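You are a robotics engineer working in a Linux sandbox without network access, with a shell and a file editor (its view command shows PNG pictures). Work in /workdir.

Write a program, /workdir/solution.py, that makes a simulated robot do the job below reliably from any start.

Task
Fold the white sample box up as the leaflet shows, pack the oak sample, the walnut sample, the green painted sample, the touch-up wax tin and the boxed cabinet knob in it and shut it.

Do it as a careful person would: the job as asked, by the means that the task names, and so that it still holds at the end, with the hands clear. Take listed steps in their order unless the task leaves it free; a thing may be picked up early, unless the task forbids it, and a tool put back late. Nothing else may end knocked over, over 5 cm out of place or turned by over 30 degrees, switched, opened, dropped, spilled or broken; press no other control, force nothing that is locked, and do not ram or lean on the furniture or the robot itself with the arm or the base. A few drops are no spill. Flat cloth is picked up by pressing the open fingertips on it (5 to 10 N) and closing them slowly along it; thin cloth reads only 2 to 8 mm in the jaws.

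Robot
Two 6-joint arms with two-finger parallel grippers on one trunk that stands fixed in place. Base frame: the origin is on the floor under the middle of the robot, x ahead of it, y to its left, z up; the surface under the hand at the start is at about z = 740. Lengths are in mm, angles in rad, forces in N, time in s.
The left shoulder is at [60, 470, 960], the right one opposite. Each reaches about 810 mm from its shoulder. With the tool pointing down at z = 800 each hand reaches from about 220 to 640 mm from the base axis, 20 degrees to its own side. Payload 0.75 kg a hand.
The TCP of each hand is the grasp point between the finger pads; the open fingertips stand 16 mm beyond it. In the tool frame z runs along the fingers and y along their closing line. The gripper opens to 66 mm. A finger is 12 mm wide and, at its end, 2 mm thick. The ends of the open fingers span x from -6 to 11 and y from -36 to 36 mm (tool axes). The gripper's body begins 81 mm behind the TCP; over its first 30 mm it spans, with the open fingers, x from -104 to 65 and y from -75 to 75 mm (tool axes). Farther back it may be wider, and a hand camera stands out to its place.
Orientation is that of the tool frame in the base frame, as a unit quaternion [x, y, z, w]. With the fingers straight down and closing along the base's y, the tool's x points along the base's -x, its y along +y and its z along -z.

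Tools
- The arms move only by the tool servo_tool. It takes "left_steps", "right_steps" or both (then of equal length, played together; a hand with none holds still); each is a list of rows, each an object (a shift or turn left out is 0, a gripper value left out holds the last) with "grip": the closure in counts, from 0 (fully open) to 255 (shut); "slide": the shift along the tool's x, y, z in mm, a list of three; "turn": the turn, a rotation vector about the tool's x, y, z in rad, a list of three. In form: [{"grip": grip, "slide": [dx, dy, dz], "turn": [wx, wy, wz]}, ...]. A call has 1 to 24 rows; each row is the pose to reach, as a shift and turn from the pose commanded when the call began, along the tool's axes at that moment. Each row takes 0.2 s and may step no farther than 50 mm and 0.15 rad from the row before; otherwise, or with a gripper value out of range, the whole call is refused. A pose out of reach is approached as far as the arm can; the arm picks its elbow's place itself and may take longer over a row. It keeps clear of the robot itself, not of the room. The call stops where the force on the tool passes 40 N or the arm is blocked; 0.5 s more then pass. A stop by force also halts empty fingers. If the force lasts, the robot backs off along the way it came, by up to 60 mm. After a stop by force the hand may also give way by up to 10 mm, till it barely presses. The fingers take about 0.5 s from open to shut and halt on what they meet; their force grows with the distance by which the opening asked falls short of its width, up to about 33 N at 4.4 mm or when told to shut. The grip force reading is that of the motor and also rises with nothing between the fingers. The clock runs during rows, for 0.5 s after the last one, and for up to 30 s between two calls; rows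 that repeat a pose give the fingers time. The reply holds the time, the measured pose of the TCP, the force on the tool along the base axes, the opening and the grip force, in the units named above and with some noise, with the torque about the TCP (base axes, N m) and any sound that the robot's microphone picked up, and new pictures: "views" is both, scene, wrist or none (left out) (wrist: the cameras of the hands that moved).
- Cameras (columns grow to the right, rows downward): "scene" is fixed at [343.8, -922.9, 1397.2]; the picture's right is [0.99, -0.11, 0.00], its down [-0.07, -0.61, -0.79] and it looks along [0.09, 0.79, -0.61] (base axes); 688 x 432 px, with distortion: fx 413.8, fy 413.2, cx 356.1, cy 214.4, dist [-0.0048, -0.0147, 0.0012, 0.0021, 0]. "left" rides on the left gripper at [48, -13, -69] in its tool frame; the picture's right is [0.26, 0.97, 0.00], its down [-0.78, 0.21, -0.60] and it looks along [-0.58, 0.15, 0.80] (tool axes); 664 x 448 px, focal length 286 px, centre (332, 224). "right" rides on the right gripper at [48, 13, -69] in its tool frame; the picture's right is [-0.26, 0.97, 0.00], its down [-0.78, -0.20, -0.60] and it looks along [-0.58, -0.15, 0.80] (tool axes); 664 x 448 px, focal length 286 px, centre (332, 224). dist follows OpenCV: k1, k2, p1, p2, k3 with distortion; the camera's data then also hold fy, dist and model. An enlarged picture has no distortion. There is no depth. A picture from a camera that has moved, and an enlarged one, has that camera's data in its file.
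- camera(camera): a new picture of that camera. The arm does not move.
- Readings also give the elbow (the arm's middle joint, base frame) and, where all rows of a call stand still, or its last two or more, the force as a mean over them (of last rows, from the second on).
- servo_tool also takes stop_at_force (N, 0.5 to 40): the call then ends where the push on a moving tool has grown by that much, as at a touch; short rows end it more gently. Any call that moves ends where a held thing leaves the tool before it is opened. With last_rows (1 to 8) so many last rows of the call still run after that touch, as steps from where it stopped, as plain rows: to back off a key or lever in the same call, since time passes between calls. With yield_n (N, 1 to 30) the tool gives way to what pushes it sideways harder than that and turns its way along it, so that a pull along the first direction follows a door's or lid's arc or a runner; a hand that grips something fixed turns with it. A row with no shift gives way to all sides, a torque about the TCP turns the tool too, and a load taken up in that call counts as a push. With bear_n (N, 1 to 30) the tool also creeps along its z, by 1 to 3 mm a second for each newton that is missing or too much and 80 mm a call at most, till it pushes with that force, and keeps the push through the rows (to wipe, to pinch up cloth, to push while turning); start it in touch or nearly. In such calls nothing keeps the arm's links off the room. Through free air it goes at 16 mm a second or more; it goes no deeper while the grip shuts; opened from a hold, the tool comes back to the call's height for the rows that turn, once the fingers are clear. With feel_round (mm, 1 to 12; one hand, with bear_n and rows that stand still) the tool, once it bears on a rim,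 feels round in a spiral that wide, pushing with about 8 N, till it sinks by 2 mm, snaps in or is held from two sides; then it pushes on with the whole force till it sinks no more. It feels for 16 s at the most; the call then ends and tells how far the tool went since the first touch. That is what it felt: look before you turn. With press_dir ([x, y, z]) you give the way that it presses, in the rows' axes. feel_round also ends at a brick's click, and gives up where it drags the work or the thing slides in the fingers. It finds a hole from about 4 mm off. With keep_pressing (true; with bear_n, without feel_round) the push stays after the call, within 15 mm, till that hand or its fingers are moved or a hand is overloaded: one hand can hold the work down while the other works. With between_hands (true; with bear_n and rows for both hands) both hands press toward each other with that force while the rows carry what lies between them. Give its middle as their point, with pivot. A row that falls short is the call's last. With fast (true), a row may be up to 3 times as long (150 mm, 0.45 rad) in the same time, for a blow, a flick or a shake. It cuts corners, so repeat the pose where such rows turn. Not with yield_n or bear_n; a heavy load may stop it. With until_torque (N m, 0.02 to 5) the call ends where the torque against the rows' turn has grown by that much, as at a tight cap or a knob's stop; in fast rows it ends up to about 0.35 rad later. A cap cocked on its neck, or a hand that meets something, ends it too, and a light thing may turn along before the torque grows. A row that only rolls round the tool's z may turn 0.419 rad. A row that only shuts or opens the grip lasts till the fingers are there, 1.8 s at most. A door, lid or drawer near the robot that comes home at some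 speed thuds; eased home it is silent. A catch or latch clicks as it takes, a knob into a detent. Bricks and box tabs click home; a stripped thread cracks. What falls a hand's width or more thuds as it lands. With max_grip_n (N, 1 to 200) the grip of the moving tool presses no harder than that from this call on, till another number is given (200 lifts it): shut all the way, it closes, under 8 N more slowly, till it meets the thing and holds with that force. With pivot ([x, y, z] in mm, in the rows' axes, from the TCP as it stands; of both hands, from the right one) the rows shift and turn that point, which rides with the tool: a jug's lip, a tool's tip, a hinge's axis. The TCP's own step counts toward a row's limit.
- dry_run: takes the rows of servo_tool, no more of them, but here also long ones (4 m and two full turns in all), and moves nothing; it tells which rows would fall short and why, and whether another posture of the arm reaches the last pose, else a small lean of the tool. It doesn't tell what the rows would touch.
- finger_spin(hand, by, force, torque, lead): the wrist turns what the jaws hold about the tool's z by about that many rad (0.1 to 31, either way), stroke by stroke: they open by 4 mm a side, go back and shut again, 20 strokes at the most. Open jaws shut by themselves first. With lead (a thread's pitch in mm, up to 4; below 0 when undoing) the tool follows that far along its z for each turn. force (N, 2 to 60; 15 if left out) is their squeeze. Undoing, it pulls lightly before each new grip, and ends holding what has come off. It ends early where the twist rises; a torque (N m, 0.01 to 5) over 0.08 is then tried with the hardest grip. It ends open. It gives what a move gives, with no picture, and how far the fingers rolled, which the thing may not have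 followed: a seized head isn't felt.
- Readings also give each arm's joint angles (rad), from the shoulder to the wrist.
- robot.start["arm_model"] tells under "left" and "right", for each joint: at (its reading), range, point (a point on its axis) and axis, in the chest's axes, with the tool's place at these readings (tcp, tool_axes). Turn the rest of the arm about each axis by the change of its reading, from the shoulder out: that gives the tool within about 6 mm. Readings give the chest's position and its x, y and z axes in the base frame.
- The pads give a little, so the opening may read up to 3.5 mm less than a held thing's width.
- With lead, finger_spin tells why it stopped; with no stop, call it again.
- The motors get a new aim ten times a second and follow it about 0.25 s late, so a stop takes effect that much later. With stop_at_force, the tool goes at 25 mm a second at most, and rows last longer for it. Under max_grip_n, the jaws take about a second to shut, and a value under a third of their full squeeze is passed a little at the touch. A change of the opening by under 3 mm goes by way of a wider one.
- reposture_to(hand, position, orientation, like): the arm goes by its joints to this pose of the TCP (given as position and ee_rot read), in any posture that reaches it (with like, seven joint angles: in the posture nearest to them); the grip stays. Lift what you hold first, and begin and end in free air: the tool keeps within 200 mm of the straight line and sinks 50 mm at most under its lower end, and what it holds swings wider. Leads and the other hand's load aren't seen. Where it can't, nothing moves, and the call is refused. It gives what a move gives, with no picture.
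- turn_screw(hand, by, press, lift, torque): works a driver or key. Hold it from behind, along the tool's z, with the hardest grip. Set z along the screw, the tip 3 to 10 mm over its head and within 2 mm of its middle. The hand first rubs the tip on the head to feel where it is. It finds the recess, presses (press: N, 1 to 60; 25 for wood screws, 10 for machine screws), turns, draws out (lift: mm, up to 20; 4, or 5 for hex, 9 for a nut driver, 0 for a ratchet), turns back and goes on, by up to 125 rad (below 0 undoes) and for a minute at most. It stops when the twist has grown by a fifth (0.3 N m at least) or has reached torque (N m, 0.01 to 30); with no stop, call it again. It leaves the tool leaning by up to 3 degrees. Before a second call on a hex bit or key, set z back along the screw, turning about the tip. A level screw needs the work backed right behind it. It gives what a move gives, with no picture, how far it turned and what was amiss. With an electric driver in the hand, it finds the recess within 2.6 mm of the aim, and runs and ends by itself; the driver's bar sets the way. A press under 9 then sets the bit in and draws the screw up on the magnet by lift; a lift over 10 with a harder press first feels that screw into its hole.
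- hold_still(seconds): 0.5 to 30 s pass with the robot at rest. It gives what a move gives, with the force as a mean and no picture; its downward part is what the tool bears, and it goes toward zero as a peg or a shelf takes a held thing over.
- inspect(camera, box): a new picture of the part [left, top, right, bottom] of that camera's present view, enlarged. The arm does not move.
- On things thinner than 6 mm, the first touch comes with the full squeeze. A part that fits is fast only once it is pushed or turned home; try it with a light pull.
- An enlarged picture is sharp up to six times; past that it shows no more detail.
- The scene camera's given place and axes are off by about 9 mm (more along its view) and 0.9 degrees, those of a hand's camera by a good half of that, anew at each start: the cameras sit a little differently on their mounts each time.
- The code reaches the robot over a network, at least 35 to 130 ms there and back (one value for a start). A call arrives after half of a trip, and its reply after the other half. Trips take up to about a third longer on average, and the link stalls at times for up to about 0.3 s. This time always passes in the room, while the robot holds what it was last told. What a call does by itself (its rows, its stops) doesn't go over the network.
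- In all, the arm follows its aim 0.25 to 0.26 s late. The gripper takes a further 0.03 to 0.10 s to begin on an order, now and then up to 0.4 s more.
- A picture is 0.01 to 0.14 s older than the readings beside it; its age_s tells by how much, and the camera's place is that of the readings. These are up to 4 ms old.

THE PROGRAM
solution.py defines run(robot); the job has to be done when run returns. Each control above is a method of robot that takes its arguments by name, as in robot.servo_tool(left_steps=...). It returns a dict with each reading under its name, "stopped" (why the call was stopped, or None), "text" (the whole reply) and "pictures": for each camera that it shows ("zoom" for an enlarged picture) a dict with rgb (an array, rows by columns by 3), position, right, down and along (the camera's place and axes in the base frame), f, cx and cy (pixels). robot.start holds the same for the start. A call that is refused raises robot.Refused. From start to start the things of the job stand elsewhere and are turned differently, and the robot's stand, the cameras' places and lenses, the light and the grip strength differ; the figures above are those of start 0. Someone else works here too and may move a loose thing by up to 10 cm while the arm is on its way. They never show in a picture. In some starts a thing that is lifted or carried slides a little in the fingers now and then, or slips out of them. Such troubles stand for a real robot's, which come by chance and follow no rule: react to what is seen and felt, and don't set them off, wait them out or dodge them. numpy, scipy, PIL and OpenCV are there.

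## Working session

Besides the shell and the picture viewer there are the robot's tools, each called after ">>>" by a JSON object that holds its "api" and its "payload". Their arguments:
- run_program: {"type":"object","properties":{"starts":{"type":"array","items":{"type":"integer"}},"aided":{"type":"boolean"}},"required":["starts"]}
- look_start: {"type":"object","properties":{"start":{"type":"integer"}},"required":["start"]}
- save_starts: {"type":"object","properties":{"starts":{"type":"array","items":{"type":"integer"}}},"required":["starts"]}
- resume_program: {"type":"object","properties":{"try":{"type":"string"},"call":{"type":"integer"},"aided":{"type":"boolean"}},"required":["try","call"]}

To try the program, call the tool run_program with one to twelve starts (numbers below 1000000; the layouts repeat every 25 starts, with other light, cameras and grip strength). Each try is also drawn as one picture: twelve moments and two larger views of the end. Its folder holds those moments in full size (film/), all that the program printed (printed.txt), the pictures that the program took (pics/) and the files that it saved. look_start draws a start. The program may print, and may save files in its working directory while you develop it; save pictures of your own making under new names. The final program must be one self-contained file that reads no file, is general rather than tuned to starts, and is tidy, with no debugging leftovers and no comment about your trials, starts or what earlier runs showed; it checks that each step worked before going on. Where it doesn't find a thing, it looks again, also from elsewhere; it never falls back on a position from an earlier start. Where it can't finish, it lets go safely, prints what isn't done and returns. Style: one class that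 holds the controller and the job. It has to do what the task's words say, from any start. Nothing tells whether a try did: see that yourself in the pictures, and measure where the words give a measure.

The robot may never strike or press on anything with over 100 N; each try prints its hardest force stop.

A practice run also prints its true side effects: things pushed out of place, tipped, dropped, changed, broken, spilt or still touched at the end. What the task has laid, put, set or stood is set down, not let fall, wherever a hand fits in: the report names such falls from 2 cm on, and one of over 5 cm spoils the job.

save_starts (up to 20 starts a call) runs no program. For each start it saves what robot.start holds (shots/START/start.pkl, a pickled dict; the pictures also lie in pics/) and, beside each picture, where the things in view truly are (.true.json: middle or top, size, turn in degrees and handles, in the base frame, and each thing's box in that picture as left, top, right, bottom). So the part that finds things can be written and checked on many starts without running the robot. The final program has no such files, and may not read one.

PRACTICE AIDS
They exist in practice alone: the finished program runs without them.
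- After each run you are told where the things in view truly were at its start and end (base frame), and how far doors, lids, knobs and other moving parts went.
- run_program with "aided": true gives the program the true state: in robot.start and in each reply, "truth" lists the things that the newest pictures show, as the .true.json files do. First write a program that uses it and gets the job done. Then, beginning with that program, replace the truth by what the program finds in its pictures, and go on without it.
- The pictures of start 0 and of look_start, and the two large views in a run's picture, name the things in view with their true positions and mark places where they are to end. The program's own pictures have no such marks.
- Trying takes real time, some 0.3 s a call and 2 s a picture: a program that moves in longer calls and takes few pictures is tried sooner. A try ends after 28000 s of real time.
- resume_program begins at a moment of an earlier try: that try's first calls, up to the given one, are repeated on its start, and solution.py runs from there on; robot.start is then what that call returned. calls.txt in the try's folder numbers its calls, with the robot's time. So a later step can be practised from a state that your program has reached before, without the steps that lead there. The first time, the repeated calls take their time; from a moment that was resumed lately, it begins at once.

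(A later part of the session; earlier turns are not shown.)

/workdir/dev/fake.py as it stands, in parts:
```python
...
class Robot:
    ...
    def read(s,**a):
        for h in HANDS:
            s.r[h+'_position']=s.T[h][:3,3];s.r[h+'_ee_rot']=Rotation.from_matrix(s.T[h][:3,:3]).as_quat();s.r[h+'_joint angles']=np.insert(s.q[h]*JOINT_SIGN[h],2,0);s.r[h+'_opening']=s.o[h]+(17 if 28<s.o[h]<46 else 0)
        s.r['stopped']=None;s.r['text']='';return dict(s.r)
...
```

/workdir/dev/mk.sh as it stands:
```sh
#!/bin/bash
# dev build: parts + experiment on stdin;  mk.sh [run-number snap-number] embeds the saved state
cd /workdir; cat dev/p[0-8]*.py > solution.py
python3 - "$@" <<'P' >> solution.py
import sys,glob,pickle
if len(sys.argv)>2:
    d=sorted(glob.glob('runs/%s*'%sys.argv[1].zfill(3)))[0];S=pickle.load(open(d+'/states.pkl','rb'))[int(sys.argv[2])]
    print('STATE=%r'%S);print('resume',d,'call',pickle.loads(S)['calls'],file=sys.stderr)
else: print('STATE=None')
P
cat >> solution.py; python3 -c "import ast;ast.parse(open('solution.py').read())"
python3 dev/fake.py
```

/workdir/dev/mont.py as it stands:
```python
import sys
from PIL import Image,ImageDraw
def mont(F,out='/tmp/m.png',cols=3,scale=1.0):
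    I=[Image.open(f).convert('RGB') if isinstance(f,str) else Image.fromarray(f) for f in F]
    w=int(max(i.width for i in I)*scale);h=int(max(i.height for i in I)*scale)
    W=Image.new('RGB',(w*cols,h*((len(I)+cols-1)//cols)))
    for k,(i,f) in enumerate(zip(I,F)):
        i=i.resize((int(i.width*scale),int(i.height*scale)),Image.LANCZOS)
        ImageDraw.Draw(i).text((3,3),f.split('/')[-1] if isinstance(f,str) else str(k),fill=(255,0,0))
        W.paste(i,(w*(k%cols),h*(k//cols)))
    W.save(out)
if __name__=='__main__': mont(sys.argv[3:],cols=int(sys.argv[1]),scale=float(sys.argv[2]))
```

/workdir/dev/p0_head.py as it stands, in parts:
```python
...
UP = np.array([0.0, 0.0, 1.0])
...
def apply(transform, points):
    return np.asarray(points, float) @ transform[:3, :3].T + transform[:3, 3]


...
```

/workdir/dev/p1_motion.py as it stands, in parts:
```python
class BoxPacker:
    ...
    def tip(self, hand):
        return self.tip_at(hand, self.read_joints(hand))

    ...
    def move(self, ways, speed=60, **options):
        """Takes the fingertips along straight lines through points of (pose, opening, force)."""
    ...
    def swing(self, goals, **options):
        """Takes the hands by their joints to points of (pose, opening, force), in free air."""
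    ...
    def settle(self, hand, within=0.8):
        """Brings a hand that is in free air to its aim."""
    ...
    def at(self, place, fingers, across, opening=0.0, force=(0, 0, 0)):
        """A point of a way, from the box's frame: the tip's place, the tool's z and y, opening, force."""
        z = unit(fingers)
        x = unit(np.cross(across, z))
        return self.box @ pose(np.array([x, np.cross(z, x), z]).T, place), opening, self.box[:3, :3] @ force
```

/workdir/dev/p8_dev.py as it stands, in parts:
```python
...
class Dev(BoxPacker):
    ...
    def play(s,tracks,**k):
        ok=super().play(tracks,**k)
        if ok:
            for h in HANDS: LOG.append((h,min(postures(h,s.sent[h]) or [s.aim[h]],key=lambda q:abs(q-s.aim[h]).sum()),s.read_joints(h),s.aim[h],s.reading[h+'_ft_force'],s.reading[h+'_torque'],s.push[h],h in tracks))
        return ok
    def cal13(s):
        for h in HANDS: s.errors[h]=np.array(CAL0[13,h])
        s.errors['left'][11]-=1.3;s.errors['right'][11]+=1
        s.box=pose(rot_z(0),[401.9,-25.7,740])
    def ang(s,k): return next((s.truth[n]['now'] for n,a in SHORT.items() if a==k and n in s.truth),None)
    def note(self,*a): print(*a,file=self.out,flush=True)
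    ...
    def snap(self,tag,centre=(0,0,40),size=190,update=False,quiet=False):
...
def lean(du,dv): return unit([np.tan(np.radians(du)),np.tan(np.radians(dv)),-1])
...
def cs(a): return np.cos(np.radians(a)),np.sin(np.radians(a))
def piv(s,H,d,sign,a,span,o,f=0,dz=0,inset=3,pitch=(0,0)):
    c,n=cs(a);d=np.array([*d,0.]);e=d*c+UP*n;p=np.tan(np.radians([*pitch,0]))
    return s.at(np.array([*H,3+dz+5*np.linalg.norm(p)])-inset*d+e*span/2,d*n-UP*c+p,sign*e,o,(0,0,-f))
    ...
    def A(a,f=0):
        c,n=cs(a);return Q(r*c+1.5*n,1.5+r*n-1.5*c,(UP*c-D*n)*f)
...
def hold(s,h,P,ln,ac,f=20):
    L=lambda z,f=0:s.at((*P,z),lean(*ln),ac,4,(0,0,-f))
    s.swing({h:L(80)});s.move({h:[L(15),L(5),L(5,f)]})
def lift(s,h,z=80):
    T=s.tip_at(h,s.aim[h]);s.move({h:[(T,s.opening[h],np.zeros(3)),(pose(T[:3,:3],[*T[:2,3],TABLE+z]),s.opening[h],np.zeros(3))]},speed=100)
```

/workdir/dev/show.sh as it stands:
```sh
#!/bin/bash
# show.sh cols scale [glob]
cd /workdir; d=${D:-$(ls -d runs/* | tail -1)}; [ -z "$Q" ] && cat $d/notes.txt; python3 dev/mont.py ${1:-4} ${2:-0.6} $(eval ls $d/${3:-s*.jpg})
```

>>> {"api": "run_program", "payload": {"starts": [13], "aided": true}}

```text
start 13: the program ran to its end; ended at 83 s after 55 calls; force stops 0; side effects: sample box is still touched; picture: runs/026_start13/film.png
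truly, at the start (base frame, mm): white sample box middle [402.0, -26.0, 741.0], turned 0.0 degrees; oak sample middle [318.0, -321.0, 749.0], turned 34.0 degrees; white sample box inside top [402.0, -24.0, 743.0], turned 0.0 degrees; walnut sample middle [674.0, -273.0, 749.0], turned -25.0 degrees; green painted sample middle [477.0, -297.0, 749.0], turned 20.0 degrees; touch-up wax tin middle [464.0, 543.0, 750.0], turned -27.0 degrees; boxed cabinet knob middle [399.0, 433.0, 752.0], turned 70.0 degrees; white sample box left front ear middle [263.0, -143.0, 741.0], turned to -0.0 degrees (shut 90.0, open 0.0); white sample box front wall middle [402.0, -145.0, 741.0], turned to -0.0 degrees (shut 90.0, open 0.0); white sample box wall top middle [402.0, -176.0, 741.0], turned to -0.0 degrees (shut 90.0, open 0.0); white sample box lid middle [402.0, 208.0, 741.0], turned to 0.0 degrees (shut 90.0, open 0.0); white sample box inner wall middle [402.0, -206.0, 741.0], turned to -0.0 degrees (shut 90.0, open 0.0); white sample box left lid wing middle [274.0, 211.0, 741.0], turned to 0.0 degrees (shut 90.0, open 0.0); white sample box left side middle [263.0, -26.0, 741.0], turned to 0.0 degrees (shut 90.0, open 0.0); white sample box back wall middle [402.0, 94.0, 741.0], turned to -0.0 degrees (shut 90.0, open 0.0); white sample box lid flap middle [402.0, 317.0, 741.0], turned to 0.0 degrees (shut 90.0, open 0.0)
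truly, at the end (base frame, mm): white sample box middle [400.0, -28.0, 741.0], turned -1.0 degrees; oak sample middle [318.0, -321.0, 749.0], turned 34.0 degrees; white sample box inside top [400.0, -27.0, 743.0], turned -1.0 degrees; walnut sample middle [674.0, -273.0, 749.0], turned -25.0 degrees; green painted sample middle [477.0, -297.0, 749.0], turned 20.0 degrees; touch-up wax tin middle [464.0, 543.0, 750.0], turned -27.0 degrees; boxed cabinet knob middle [399.0, 433.0, 752.0], turned 70.0 degrees; white sample box back wall middle [402.0, 91.0, 742.0], turned to 0.2 degrees (shut 90.0, open 0.0); white sample box front wall middle [397.0, -148.0, 742.0], turned to 0.1 degrees (shut 90.0, open 0.0); white sample box wall top middle [396.0, -179.0, 742.0], turned to -0.0 degrees (shut 90.0, open 0.0); white sample box inner wall middle [395.0, -209.0, 742.0], turned to -0.0 degrees (shut 90.0, open 0.0); white sample box left front ear middle [258.0, -143.0, 742.0], turned to -0.0 degrees (shut 90.0, open 0.0); white sample box left back ear middle [263.0, 92.0, 742.0], turned to 0.1 degrees (shut 90.0, open 0.0); white sample box right back ear middle [541.0, 86.0, 743.0], turned to 0.1 degrees (shut 90.0, open 0.0); white sample box lid middle [405.0, 205.0, 742.0], turned to -0.2 degrees (shut 90.0, open 0.0); white sample box left side middle [260.0, -25.0, 742.0], turned to 1.8 degrees (shut 90.0, open 0.0)
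truly, parts that move: white sample box left front ear turns from 90 (shut) to 0 (open) degrees: -0 at the start, -0 to -0 on the way, -0 at the end; white sample box front wall turns from 90 (shut) to 0 (open) degrees: -0 at the start, -0 to 0.1 on the way, 0.1 at the end; white sample box wall top turns from 90 (shut) to 0 (open) degrees: -0 at the start, -0 to -0 on the way, -0 at the end; white sample box lid turns from 90 (shut) to 0 (open) degrees: 0 at the start, -0.2 to 0 on the way, -0.2 at the end; white sample box inner wall turns from 90 (shut) to 0 (open) degrees: -0 at the start, -0 to -0 on the way, -0 at the end; white sample box left lid wing turns from 90 (shut) to 0 (open) degrees: 0 at the start, 0 to 0 on the way, 0 at the end; white sample box left side turns from 90 (shut) to 0 (open) degrees: 0 at the start, 0 to 1.8 on the way, 1.8 at the end; white sample box back wall turns from 90 (shut) to 0 (open) degrees: -0 at the start, -0 to 0.2 on the way, 0.2 at the end
```

```bash
cd /workdir; dev/show.sh 5 0.5 's0{11,12,13,14,15,16,17,18,19,20}*'
```

```text
1 piv t16 L [-1.7 77.4  5.3] 4.0 R [-126.8  -80.9   12. ] 39.1 | [[402, -26, 741], 0, 0] 
2 rel t19 L [-1.7 77.4  5.3] 4.0 R [-142.3  -79.3    5.8] 66.0 | [[402, -26, 741], 0, 0] 
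3 piv t23 L [-1.4 77.6  5.3] 4.0 R [-121.3  -80.4   16.4] 37.6 | [[402, -26, 741], 0, 0] LS1
4 rel t26 L [-1.5 77.5  5.3] 4.0 R [-142.9  -79.5    6.1] 66.0 | [[402, -26, 741], 0, 0] LS1
5 p165 t31 L [-1.9 77.6  5.3] 4.0 R [-35.5 -79.3   9.3] 66.0 | [[402, -26, 741], 0, 0] LS1
6 rel t33 L [-1.8 77.7  5.3] 4.0 R [-109.1  -75.3   79.9] 66.0 | [[402, -26, 741], 0, 0] LS1
7 piv t44 L [-1.8 77.   5.4] 4.0 R [126.9 -86.2  12.5] 39.4 | [[402, -27, 741], 0, 0] 
8 rel t47 L [-1.8 77.   5.4] 4.0 R [142.4 -82.8  12.4] 66.0 | [[402, -27, 741], 0, 0] LS1
9 piv t52 L [-2.2 76.2  5.4] 4.0 R [122.8 -86.8  18.2] 39.1 | [[400, -28, 741], -1, 0] RS2
10 rel t55 L [-2.4 76.2  5.5] 4.0 R [143.1 -83.5  12.9] 65.8 | [[400, -28, 741], -1, 0] LS1 RS2
11 p160 t60 L [-1.9 77.8  5.5] 4.0 R [ 30.4 -82.   16.7] 65.8 | [[400, -28, 741], -1, 0] RS2
12 rel t62 L [-1.9 77.8  5.5] 4.0 R [107.9 -84.1  81.6] 65.8 | [[400, -28, 741], -1, 0] LS1 RS2
13 ear45 t67 L [-1.8 77.8  5.5] 4.0 R [  59.6 -125.6    6.7] 39.9 | [[400, -28, 741], -1, 0] RS2
14 ear100 t68 L [-1.8 77.8  5.5] 4.0 R [ 42.  -86.   10.2] 39.9 | [[400, -28, 741], -1, 0] RS2
15 ear t70 L [-1.8 77.8  5.5] 4.0 R [ 70.9 -43.9  10.3] 39.9 | [[400, -28, 741], -1, 0] RS2
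16 rel t72 L [-1.8 77.6  5.3] 4.0 R [  50.7 -116.1   77.4] 39.9 | [[400, -28, 741], -1, 0] LS1
17 ear45 t78 L [-1.8 77.6  5.3] 4.0 R [ -63.5 -125.7    8.9] 39.9 | [[400, -28, 741], -1, 0] LS1
18 ear100 t79 L [-1.8 77.5  5.4] 4.0 R [-45. -87.  10.] 39.9 | [[400, -28, 741], -1, 0] LS1
19 ear t80 L [-1.8 77.5  5.4] 4.0 R [-82.4 -41.1   7.5] 39.9 | [[400, -28, 741], -1, 0] LS1
20 rel t83 L [-1.8 77.5  5.4] 4.0 R [ -51.6 -114.3   78.7] 39.9 | [[400, -28, 741], -1, 0] LS1
```

View /tmp/m.png

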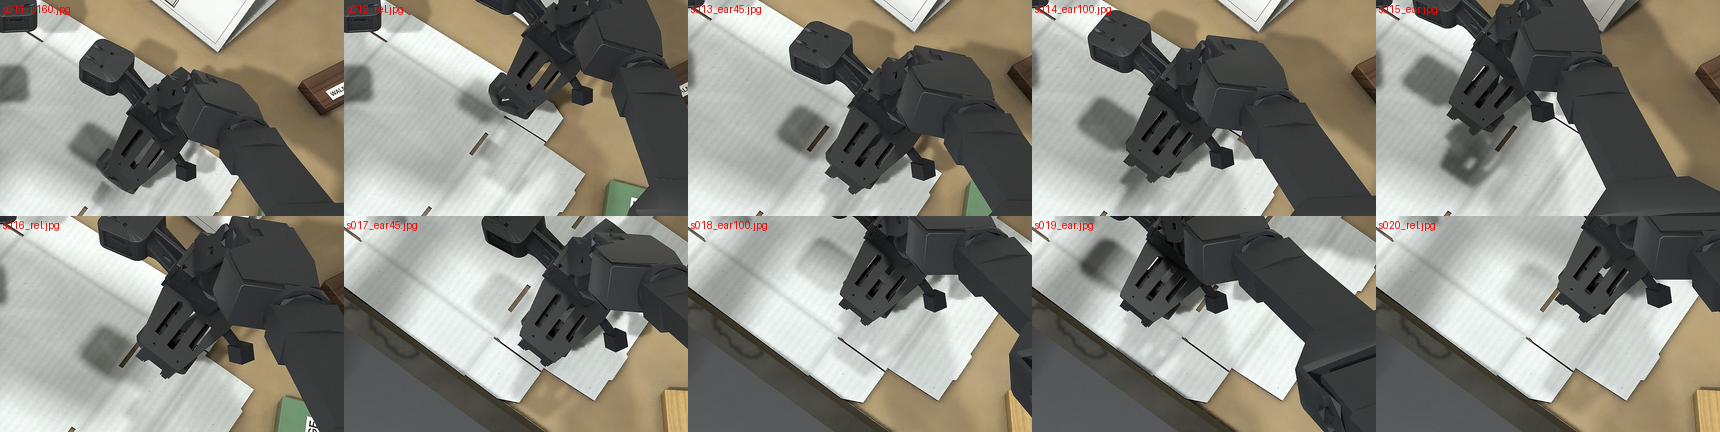

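```bash
cd /workdir; dev/mk.sh <<'E' | tail -1
def run(robot):
    s=Dev(robot);s.cal13();h='right';g=np.random.default_rng(0)
    hold(s,'left',(0,80),(10,-30),(1,1,0),26)
    for H,d,sign,k,pitch in(((-111.5,-80),(-1,0),1,'LS',(0,5)),((111.5,-80),(1,0),-1,'RS',(0,18))):
      def P(*a,fi=0,**k):
        x=piv(s,H,d,sign,*a,pitch=pitch,**k);return x[0],x[1],x[2]-s.box[:3,:3]@[*d,0]*fi
      C=((*H,30),130)
      s.swing({h:P(-2,64,66,dz=60)})
      for rep in range(3):
       for mode,grip,a0,f,fi in(('quick',12,-2.3,17,0),('wait',12,-2.3,17,0),('wait',17,-2.3,22,0),('wait',14,-3.2,20,3),('slide',13,-2.6,20,3),('slide',17,-3.2,22,4)):
        O=66 if mode!='slide' else 60
        s.move({h:[P(a0,66+(66-O),O,dz=8)]},max_grip_n=grip);s.settle(h)
        if mode=='slide': w=[P(a0,72,O),P(a0,72,O,5),P(a0,72,O,5),P(a0,56,O,5,fi=fi),P(a0,56,O,5,fi=fi),P(a0,56,O,f,fi=fi)]+[P(a0,57,35,f,fi=fi)]*4
        else: w=[P(a0,O,O),P(a0,O,O,4),P(a0,O,O,10)]+[P(a0,58,35,10,fi=fi)]*3+[P(a0,58,35,f,fi=fi)]*3
        up=[P(1,58,35,f,fi=fi),P(10,57,35,f,fi=fi)]
        if mode=='quick': w,up=w[:2],w[2:]+up
        s.move({h:w},speed=40);o=s.reading['right_opening'];T=np.linalg.inv(s.box)@s.tip(h);A=apply(T,[0,sign*o/2,0]);B=apply(T,[0,-sign*o/2,0]);ff=s.reading.get('right_finger_force')
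        s.move({h:up},speed=40);s.snap('piv',*C,quiet=True)
        s.note(k,mode,grip,a0,'out',A[::2],'in',B[::2],o,ff,'->',s.reading['right_opening'],s.ang(k))
        s.move({h:[P(-2,58,35,f),P(-2,58,35,0)]});s.move({h:[P(0,64,66,dz=2)]*4+[P(0,64,66,dz=10),P(-5,24,66,dz=10),P(-5,24,66,dz=5),P(-5,24,66,8,dz=5),P(-5,24,66,dz=15)]});s.snap('rel',*C,update=True,quiet=True)
      lift(s,h);s.note(s.box[:2,3])
E
```

```text
fake ok
```

>>> {"api": "run_program", "payload": {"starts": [13], "aided": true}}

```text
start 13: the program ran to its end; ended at 414 s after 367 calls; force stops 1, the hardest at 40 N; side effects: sample box is still touched; picture: runs/027_start13/film.png
truly, at the start (base frame, mm): white sample box middle [402.0, -26.0, 741.0], turned 0.0 degrees; oak sample middle [318.0, -321.0, 749.0], turned 34.0 degrees; white sample box inside top [402.0, -24.0, 743.0], turned 0.0 degrees; walnut sample middle [674.0, -273.0, 749.0], turned -25.0 degrees; green painted sample middle [477.0, -297.0, 749.0], turned 20.0 degrees; touch-up wax tin middle [464.0, 543.0, 750.0], turned -27.0 degrees; boxed cabinet knob middle [399.0, 433.0, 752.0], turned 70.0 degrees; white sample box left front ear middle [263.0, -143.0, 741.0], turned to -0.0 degrees (shut 90.0, open 0.0); white sample box front wall middle [402.0, -145.0, 741.0], turned to -0.0 degrees (shut 90.0, open 0.0); white sample box wall top middle [402.0, -176.0, 741.0], turned to -0.0 degrees (shut 90.0, open 0.0); white sample box lid middle [402.0, 208.0, 741.0], turned to 0.0 degrees (shut 90.0, open 0.0); white sample box inner wall middle [402.0, -206.0, 741.0], turned to -0.0 degrees (shut 90.0, open 0.0); white sample box left lid wing middle [274.0, 211.0, 741.0], turned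 to 0.0 degrees (shut 90.0, open 0.0); white sample box left side middle [263.0, -26.0, 741.0], turned to 0.0 degrees (shut 90.0, open 0.0); white sample box back wall middle [402.0, 94.0, 741.0], turned to -0.0 degrees (shut 90.0, open 0.0); white sample box lid flap middle [402.0, 317.0, 741.0], turned to 0.0 degrees (shut 90.0, open 0.0)
truly, at the end (base frame, mm): white sample box middle [309.0, 20.0, 741.0], turned -28.0 degrees; oak sample middle [318.0, -321.0, 749.0], turned 34.0 degrees; white sample box inside top [310.0, 22.0, 743.0], turned -28.0 degrees; walnut sample middle [674.0, -273.0, 749.0], turned -25.0 degrees; green painted sample middle [477.0, -297.0, 749.0], turned 20.0 degrees; touch-up wax tin middle [464.0, 543.0, 750.0], turned -27.0 degrees; boxed cabinet knob middle [399.0, 433.0, 752.0], turned 70.0 degrees; white sample box back wall middle [365.0, 125.0, 741.0], turned to 0.0 degrees (shut 90.0, open 0.0); white sample box right back ear middle [487.0, 58.0, 742.0], turned to 0.1 degrees (shut 90.0, open 0.0); white sample box right front ear middle [376.0, -149.0, 742.0], turned to 1.3 degrees (shut 90.0, open 0.0); white sample box right side middle [432.0, -45.0, 741.0], turned to -0.0 degrees (shut 90.0, open 0.0); white sample box lid middle [419.0, 226.0, 741.0], turned to -0.0 degrees (shut 90.0, open 0.0); white sample box right lid wing middle [534.0, 168.0, 742.0], turned to 0.1 degrees (shut 90.0, open 0.0); white sample box front wall middle [253.0, -85.0, 742.0], turned to 0.1 degrees (shut 90.0, open 0.0); white sample box wall top middle [238.0, -112.0, 742.0], turned to 0.0 degrees (shut 90.0, open 0.0); white sample box inner wall middle [224.0, -139.0, 742.0], turned to -0.0 degrees (shut 90.0, open 0.0)
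truly, parts that move: white sample box left front ear turns from 90 (shut) to 0 (open) degrees: -0 at the start, -0 to -0 on the way, 0 at the end; white sample box front wall turns from 90 (shut) to 0 (open) degrees: -0 at the start, -0 to 0.2 on the way, 0.1 at the end; white sample box wall top turns from 90 (shut) to 0 (open) degrees: -0 at the start, -0 to -0 on the way, 0 at the end; white sample box lid turns from 90 (shut) to 0 (open) degrees: 0 at the start, -0.2 to 0 on the way, -0 at the end; white sample box inner wall turns from 90 (shut) to 0 (open) degrees: -0 at the start, -0 to -0 on the way, -0 at the end; white sample box left lid wing turns from 90 (shut) to 0 (open) degrees: 0 at the start, 0 to 0 on the way, 0 at the end; white sample box left side turns from 90 (shut) to 0 (open) degrees: 0 at the start, 0 to 15.3 on the way, 0.3 at the end; white sample box back wall turns from 90 (shut) to 0 (open) degrees: -0 at the start, -0.1 to 0.2 on the way, 0 at the end
STOPPED stopped in row 2 (left hand): the force on the tool passed its limit at 40 N (the readings are from after the stop); the commanded pose is now the measured one
```

```bash
cd /workdir; sort -s -k1,3 $(ls -d runs/* | tail -1)/notes.txt
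```

```text
LS quick 12 -2.3 out [-174.2    0.7] in [-108.3    3.3] 66.0 0.0 -> 56.7 13.0
LS quick 12 -2.3 out [-175.7    0.7] in [-109.7    3.1] 66.0 0.2 -> 39.8 1.1
LS quick 12 -2.3 out [-174.3    0.6] in [-108.7    3. ] 65.7 0.1 -> 56.1 13.1
LS slide 13 -2.6 out [-165.1    1.2] in [-114.6    3. ] 50.5 10.0 -> 33.8 0.1
LS slide 13 -2.6 out [-165.4    1. ] in [-114.3    3. ] 51.1 13.1 -> 36.9 0.1
LS slide 13 -2.6 out [-175.2    2.9] in [-114.9    5.6] 60.4 0.1 -> 36.4 0.1
LS slide 17 -3.2 out [-165.2    0.3] in [-114.1    2.9] 51.1 15.1 -> 51.1 12.5
LS slide 17 -3.2 out [-173.3    4.6] in [-113.3    8.3] 60.1 0.1 -> 35.1 0.1
LS slide 17 -3.2 out [-164.8    0.8] in [-114.5    3. ] 50.4 15.8 -> 50.2 13.0
LS wait 12 -2.3 out [-165.4    1. ] in [-108.9    3.1] 56.5 9.4 -> 55.9 12.8
LS wait 12 -2.3 out [-175.9    0.8] in [-110.     3.3] 66.0 0.1 -> 47.5 0.1
LS wait 12 -2.3 out [-165.1    1.6] in [-106.8    3.2] 58.3 10.0 -> 39.9 1.3
LS wait 14 -3.2 out [-166.1   -0. ] in [-107.6    3. ] 58.6 13.5 -> 57.4 13.4
LS wait 14 -3.2 out [-175.4   -0.4] in [-110.     3.2] 65.5 0.0 -> 46.9 0.1
LS wait 14 -3.2 out [-165.1    0.4] in [-106.3    3.1] 58.9 12.0 -> 58.5 15.3
LS wait 17 -2.3 out [-165.3    0.8] in [-112.5    2.7] 52.8 16.1 -> 52.6 12.0
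LS wait 17 -2.3 out [-165.5    0.8] in [-112.6    2.7] 52.9 15.8 -> 52.8 11.9
LS wait 17 -2.3 out [-175.6    1. ] in [-110.1    3.3] 65.5 0.9 -> 42.8 0.1
RS quick 12 -2.3 out [175.7   2.3] in [109.7   4.6] 66.0 0.0 -> 55.9 10.6
RS quick 12 -2.3 out [174.7   2.2] in [108.7   4.7] 66.0 0.1 -> 37.4 0.8
RS quick 12 -2.3 out [171.9   1.9] in [106.3   4.9] 65.7 0.1 -> 39.6 0.8
RS slide 13 -2.6 out [146.6   2. ] in [106.2   4.6] 40.5 10.5 -> 34.0 -0.0
RS slide 13 -2.6 out [144.    1.8] in [102.9   4.6] 41.2 6.2 -> 34.4 -0.0
RS slide 13 -2.6 out [142.5   2.1] in [102.4   4.8] 40.2 8.2 -> 34.8 -0.0
RS slide 17 -3.2 out [137.6   1.9] in [100.8   4.9] 37.0 0.1 -> 34.2 -0.0
RS slide 17 -3.2 out [137.1   2. ] in [100.8   4.7] 36.4 3.6 -> 34.4 -0.0
RS slide 17 -3.2 out [141.3   2.1] in [103.7   4.7] 37.8 8.0 -> 34.4 -0.0
RS wait 12 -2.3 out [166.6   1.8] in [111.    4.5] 55.6 8.7 -> 45.6 0.1
RS wait 12 -2.3 out [164.5   2.5] in [110.7   4.6] 53.9 8.9 -> 52.9 10.8
RS wait 12 -2.3 out [165.4   2.2] in [111.2   4.9] 54.3 8.8 -> 34.4 0.0
RS wait 14 -3.2 out [160.4   2.1] in [113.9   4.7] 46.6 7.4 -> 34.2 -0.0
RS wait 14 -3.2 out [160.3   2.2] in [114.    4.8] 46.4 8.8 -> 35.4 -0.0
RS wait 14 -3.2 out [143.9   2.1] in [104.6   5. ] 39.4 5.8 -> 34.4 -0.0
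RS wait 17 -2.3 out [161.6   2.5] in [114.1   4.5] 47.5 16.0 -> 34.6 0.0
RS wait 17 -2.3 out [160.7   2.8] in [117.8   4.6] 42.9 12.3 -> 34.2 -0.0
RS wait 17 -2.3 out [162.    2.6] in [117.8   4.5] 44.2 12.8 -> 34.5 -0.0
[308.9  20.1]
[400.9 -27. ]
```

```bash
cd /workdir; python3 - <<'E'
p='/workdir/dev/p8_dev.py';t=open(p).read()
t=t.replace("""        ok=super().play(tracks,**k)
""","""        ok=super().play(tracks,**k)
        x=' '.join(l for l in s.reading['text'].splitlines() if not l.startswith(('left_','right_','time_s','chest')));x=re.sub(r'all \\d+ rows|\\d+ rows?','N',x)
        if x not in SEEN or not ok: s.note('TEXT',x[:400]);SEEN.add(x)
""").replace("LOG=[]","import re\nLOG=[];SEEN=set()")
open(p,'w').write(t)
E
dev/mk.sh <<'E' | tail -4
def run(robot):
    s=Dev(robot);s.cal13();h='right'
    for H,d,sign,k,pitch,hp in(((111.5,-75),(1,0),-1,'RS',(0,20),(-50,-40)),((-111.5,-60),(-1,0),1,'LS',(0,8),(60,-20))):
      def P(*a,fi=0,**k):
        x=piv(s,H,d,sign,*a,pitch=pitch,**k);return x[0],x[1],x[2]-s.box[:3,:3]@[*d,0]*fi
      D=np.array([*d,0.]);p=np.tan(np.radians([*pitch,0]))
      def Q(x,z,fi=0,f=0,a=-5,o=60,oc=None):
        c,n=cs(a);e=D*c+UP*n
        return s.at(np.array([*H,z+5*np.linalg.norm(p)])+D*x-e*o/2,D*n-UP*c+p,sign*e,oc or o,-D*fi-UP*f)
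      C=((*H,30),130)
      s.swing({h:Q(60,60)});hold(s,'left',hp,(5,-35),(1,.3,0),18)
      for rep in range(3):
       for mode,fi in(('scrape',6),('scrape',10),('land',4),('land',7),('pinch',2)):
        s.move({h:[Q(59,8) if mode!='pinch' else P(-3.2,66,66,dz=8)]},max_grip_n=13);s.settle(h)
        w=[Q(59,0),Q(59,0,0,6),Q(59,0,0,6),Q(55,0,fi/2,6),Q(54,0,fi,6),Q(54,0,fi,5),Q(54,0,fi,3)]
        if mode=='scrape': up=[Q(54,0,fi),Q(54,4,fi,-2),Q(53,12,fi,-2)]
        elif mode=='land': up=[Q(54,1,fi,8,-2.5),Q(54,2,fi,18,-1)]+[Q(54,2,fi,18,-1,59,40)]*4+[P(10,57,40,18,fi=2)]
        else: w=[P(-3.2,66,66),P(-3.2,66,66,4),P(-3.2,66,66,10)]+[P(-3.2,58,40,10,fi=fi)]*3+[P(-3.2,58,40,18,fi=fi)]*3;up=[P(1,58,40,18,fi=fi),P(10,57,40,18,fi=fi)]
        s.move({h:w},speed=40);o=s.reading['right_opening'];T=np.linalg.inv(s.box)@s.tip(h);A=apply(T,[0,sign*o/2,0]);B=apply(T,[0,-sign*o/2,0]);b0=s.box
        s.move({h:up},speed=40);s.snap('piv',*C,quiet=True,update=True)
        s.note(k,mode,fi,'out',A[::2],'in',B[::2],o,'->',s.reading['right_opening'],s.ang(k),(s.box-b0)[:2,3])
        s.move({h:[Q(56,10,o=60)]*4+[P(0,64,66,dz=12),P(-5,24,66,dz=12),P(-5,24,66,dz=5),P(-5,24,66,8,dz=5),P(-5,24,66,dz=15)]});s.snap('rel',*C,update=True,quiet=True)
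      lift(s,h);lift(s,'left');s.swing({'left':s.at((-20,200,150),lean(0,-20),(1,1,0),4)});s.note(s.box[:2,3])
E
```

```text
call 248 after snap 58 hands 48 slab 10 low -2
call 249 after snap 59 hands 48 slab 11 low -2
call 250 after snap 60 hands 54 slab 20 low -2
fake ok
```

>>> {"api": "run_program", "payload": {"starts": [13], "aided": true}}

```text
start 13: the program crashed; ended at 313 s after 283 calls; force stops 0; side effects: sample box is still touched; picture: runs/028_start13/film.png
truly, at the start (base frame, mm): white sample box middle [402.0, -26.0, 741.0], turned 0.0 degrees; oak sample middle [318.0, -321.0, 749.0], turned 34.0 degrees; white sample box inside top [402.0, -24.0, 743.0], turned 0.0 degrees; walnut sample middle [674.0, -273.0, 749.0], turned -25.0 degrees; green painted sample middle [477.0, -297.0, 749.0], turned 20.0 degrees; touch-up wax tin middle [464.0, 543.0, 750.0], turned -27.0 degrees; boxed cabinet knob middle [399.0, 433.0, 752.0], turned 70.0 degrees; white sample box left front ear middle [263.0, -143.0, 741.0], turned to -0.0 degrees (shut 90.0, open 0.0); white sample box front wall middle [402.0, -145.0, 741.0], turned to -0.0 degrees (shut 90.0, open 0.0); white sample box wall top middle [402.0, -176.0, 741.0], turned to -0.0 degrees (shut 90.0, open 0.0); white sample box lid middle [402.0, 208.0, 741.0], turned to 0.0 degrees (shut 90.0, open 0.0); white sample box inner wall middle [402.0, -206.0, 741.0], turned to -0.0 degrees (shut 90.0, open 0.0); white sample box left lid wing middle [274.0, 211.0, 741.0], turned to 0.0 degrees (shut 90.0, open 0.0); white sample box left side middle [263.0, -26.0, 741.0], turned to 0.0 degrees (shut 90.0, open 0.0); white sample box back wall middle [402.0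, 94.0, 741.0], turned to -0.0 degrees (shut 90.0, open 0.0); white sample box lid flap middle [402.0, 317.0, 741.0], turned to 0.0 degrees (shut 90.0, open 0.0)
truly, at the end (base frame, mm): white sample box middle [388.0, -44.0, 741.0], turned -9.0 degrees; oak sample middle [318.0, -321.0, 749.0], turned 34.0 degrees; white sample box inside top [388.0, -42.0, 743.0], turned -9.0 degrees; walnut sample middle [674.0, -273.0, 749.0], turned -25.0 degrees; green painted sample middle [477.0, -297.0, 749.0], turned 20.0 degrees; touch-up wax tin middle [464.0, 543.0, 750.0], turned -27.0 degrees; boxed cabinet knob middle [399.0, 433.0, 752.0], turned 70.0 degrees; white sample box right side middle [525.0, -66.0, 742.0], turned to 0.1 degrees (shut 90.0, open 0.0); white sample box front wall middle [369.0, -161.0, 742.0], turned to 0.0 degrees (shut 90.0, open 0.0); white sample box right front ear middle [506.0, -182.0, 742.0], turned to 0.1 degrees (shut 90.0, open 0.0); white sample box back wall middle [407.0, 74.0, 741.0], turned to 0.0 degrees (shut 90.0, open 0.0); white sample box wall top middle [364.0, -192.0, 742.0], turned to -0.0 degrees (shut 90.0, open 0.0); white sample box right back ear middle [544.0, 50.0, 742.0], turned to 0.1 degrees (shut 90.0, open 0.0); white sample box inner wall middle [359.0, -222.0, 742.0], turned to -0.0 degrees (shut 90.0, open 0.0); white sample box left side middle [251.0, -21.0, 742.0], turned to 0.2 degrees (shut 90.0, open 0.0); white sample box left front ear middle [232.0, -137.0, 742.0], turned to 0.1 degrees (shut 90.0, open 0.0)
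truly, parts that move: white sample box left front ear turns from 90 (shut) to 0 (open) degrees: -0 at the start, -0 to 0.2 on the way, 0.1 at the end; white sample box front wall turns from 90 (shut) to 0 (open) degrees: -0 at the start, -0 to 0.2 on the way, 0 at the end; white sample box wall top turns from 90 (shut) to 0 (open) degrees: -0 at the start, -0 to -0 on the way, -0 at the end; white sample box lid turns from 90 (shut) to 0 (open) degrees: 0 at the start, 0 to 0 on the way, -0 at the end; white sample box inner wall turns from 90 (shut) to 0 (open) degrees: -0 at the start, -0 to -0 on the way, -0 at the end; white sample box left lid wing turns from 90 (shut) to 0 (open) degrees: 0 at the start, 0 to 0.1 on the way, 0.1 at the end; white sample box left side turns from 90 (shut) to 0 (open) degrees: 0 at the start, 0 to 0.3 on the way, 0.2 at the end; white sample box back wall turns from 90 (shut) to 0 (open) degrees: -0 at the start, -0 to -0 on the way, 0 at the end
STOPPED stopped in row 5 (right hand): the arm was blocked; the commanded pose is now the measured one
Traceback (most recent call last):
  File "solution.py", line 397, in run
    s.move({h:[Q(56,10,o=60)]*4+[P(0,64,66,dz=12),P(-5,24,66,dz=12),P(-5,24,66,dz=5),P(-5,24,66,8,dz=5),P(-5,24,66,dz=15)]});s.snap('rel',*C,update=True,quiet=True)
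    ~~~~~~^^^^^^^^^^^^^^^^^^^^^^^^^^^^^^^^^^^^^^^^^^^^^^^^^^^^^^^^^^^^^^^^^^^^^^^^^^^^^^^^^^^^^^^^^^^^^^^^^^^^^^^^^^^^^^^^^^
  File "solution.py", line 232, in move
    raise Unfinished(f"the {hand} hand cannot reach {tip[:3, 3].round()}")
<run_path>.Unfinished: the right hand cannot reach [242. -81. 753.]
```

```bash
cd /workdir; sort -s -k1,3 $(ls -d runs/* | tail -1)/notes.txt | head -42
```

```text
LS land 4 out [-192.8   72.4] in [-132.8   78.1] 60.3 -> 40.0 0.3 [0. 0.]
LS land 4 out [-533.4  249.8] in [-475.4  254.6] 60.1 -> 60.1 0.2 [0. 0.]
LS land 4 out [-449.6  734.7] in [-505.1  758.2] 60.4 -> 60.4 0.2 [ 0.  -0.6]
LS land 7 out [-203.6   88. ] in [-144.4   94.2] 59.7 -> 40.4 0.2 [0. 0.]
LS land 7 out [-389.8  395.2] in [-360.6  443.6] 60.1 -> 44.2 0.2 [0. 0.]
LS pinch 2 out [-208.8   93.9] in [-144.8  107.5] 66.0 -> 40.6 0.2 [0. 0.]
LS pinch 2 out [-502.1  392.1] in [-441.8  418.9] 66.0 -> 42.0 0.2 [0. 0.]
LS scrape 10 out [-184.1   60.2] in [-124.    65.8] 60.4 -> 60.8 0.3 [0. 0.]
LS scrape 10 out [-257.8   94.8] in [-198.2  101.2] 60.0 -> 60.0 0.2 [0. 0.]
LS scrape 10 out [-389.4  625.4] in [-418.3  654.8] 60.1 -> 60.1 0.2 [0. 0.]
LS scrape 6 out [-170.4   47.8] in [-110.3   53.3] 60.4 -> 60.8 0.3 [4.2 0.4]
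LS scrape 6 out [-234.8   95. ] in [-175.   102.8] 60.4 -> 60.6 0.2 [0. 0.]
LS scrape 6 out [-345.2  605.9] in [-365.   647.8] 60.4 -> 60.4 0.2 [0. 0.]
RS land 4 out [165.4   2.2] in [104.    7.4] 61.6 -> 52.0 12.1 [-1.2 -2. ]
RS land 4 out [166.3   2.3] in [105.5   7.6] 61.0 -> 52.4 12.1 [-0.4 -0.8]
RS land 4 out [166.4   2.1] in [105.8   7.3] 60.8 -> 52.0 12.0 [-0.4 -1.2]
RS land 7 out [165.4   2.4] in [104.    7.7] 61.6 -> 61.0 12.6 [-1.4 -1. ]
RS land 7 out [166.4   2.2] in [104.5   7.5] 62.1 -> 54.3 12.3 [-1.2 -1.6]
RS land 7 out [166.2   2.3] in [104.4   7.9] 62.1 -> 58.0 12.8 [-0.6 -0.4]
RS pinch 2 out [165.9   2.1] in [113.6   4.7] 52.4 -> 52.0 11.6 [-1.  -1.4]
RS pinch 2 out [166.    2.1] in [113.7   4.6] 52.4 -> 52.0 11.6 [-0.4 -1.2]
RS pinch 2 out [166.5   2.4] in [113.8   4.9] 52.8 -> 51.8 11.7 [ 0.  -1.2]
RS scrape 10 out [162.1   2.5] in [100.    8.6] 62.4 -> 62.1 10.0 [-3.8 -1.2]
RS scrape 10 out [163.5   2.4] in [101.3   8.2] 62.5 -> 62.2 12.6 [-1.8 -1. ]
RS scrape 10 out [164.9   2.5] in [103.1   8.2] 62.1 -> 61.8 13.6 [-1.  -0.4]
RS scrape 6 out [165.1   2.5] in [103.7   7.9] 61.6 -> 61.3 8.4 [-2.1 -1.3]
RS scrape 6 out [166.2   2.4] in [104.2   7.5] 62.2 -> 62.1 11.5 [-0.2 -0.4]
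RS scrape 6 out [166.7   2.3] in [105.2   7.3] 61.8 -> 61.8 13.1 [ 0.  -0.4]
TEXT left joints allow a turn about the tool's z of: [2.269, -3.665]
TEXT left joints allow a turn about the tool's z of: [2.094, -3.84]
TEXT left joints allow a turn about the tool's z of: [2.443, -3.491]
TEXT left joints allow a turn about the tool's z of: [1.92, -4.014]
TEXT right hand out of reach, approached as far as the arm can: row 2 (row 2: the arm would meet the robot's body; short by 13.0 mm and 0.0 rad) right joints allow a turn about the tool's z of: [0.0, -0.349]
TEXT right hand out of reach, approached as far as the arm can: row 1 (row 1: the arm would meet the robot's body; short by 15.0 mm and 0.0 rad) right joints allow a turn about the tool's z of: [0.0, -0.349]
TEXT right hand out of reach, approached as far as the arm can: row 1 (row 1: the arm would meet the robot's body; short by 14.0 mm and 0.0 rad) right joints allow a turn about the tool's z of: [0.0, -0.349]
TEXT right hand out of reach, approached as far as the arm can: row 1 (row 1: the arm would meet the robot's body; short by 8.0 mm and 0.0 rad) right joints allow a turn about the tool's z of: [0.0, -0.349]
TEXT right hand out of reach, approached as far as the arm can: row 1 (row 1: the arm would meet the robot's body; short by 11.0 mm and 0.017 rad) right joints allow a turn about the tool's z of: [3.316, -2.793]
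TEXT right hand out of reach, approached as far as the arm can: row 1 (row 1: the arm would meet the robot's body; short by 20.0 mm and 0.017 rad) right joints allow a turn about the tool's z of: [3.316, -2.793]
TEXT right hand out of reach, approached as far as the arm can: row 1 (row 1: the arm would meet the robot's body; short by 19.0 mm and 0.0 rad) right joints allow a turn about the tool's z of: [3.316, -2.793]
TEXT right hand out of reach, approached as far as the arm can: row 1 (row 1: the arm would meet the robot's body; short by 18.0 mm and 0.0 rad) right joints allow a turn about the tool's z of: [0.0, -2.793]
TEXT right hand out of reach, approached as far as the arm can: row 1 (row 1: the arm would meet the robot's body; short by 20.0 mm and 0.0 rad) right joints allow a turn about the tool's z of: [0.0, -2.793]
TEXT right hand out of reach, approached as far as the arm can: row 1 (row 1: the arm would meet the robot's body; short by 8.0 mm and 0.017 rad) right joints allow a turn about the tool's z of: [0.0, -2.793]
```

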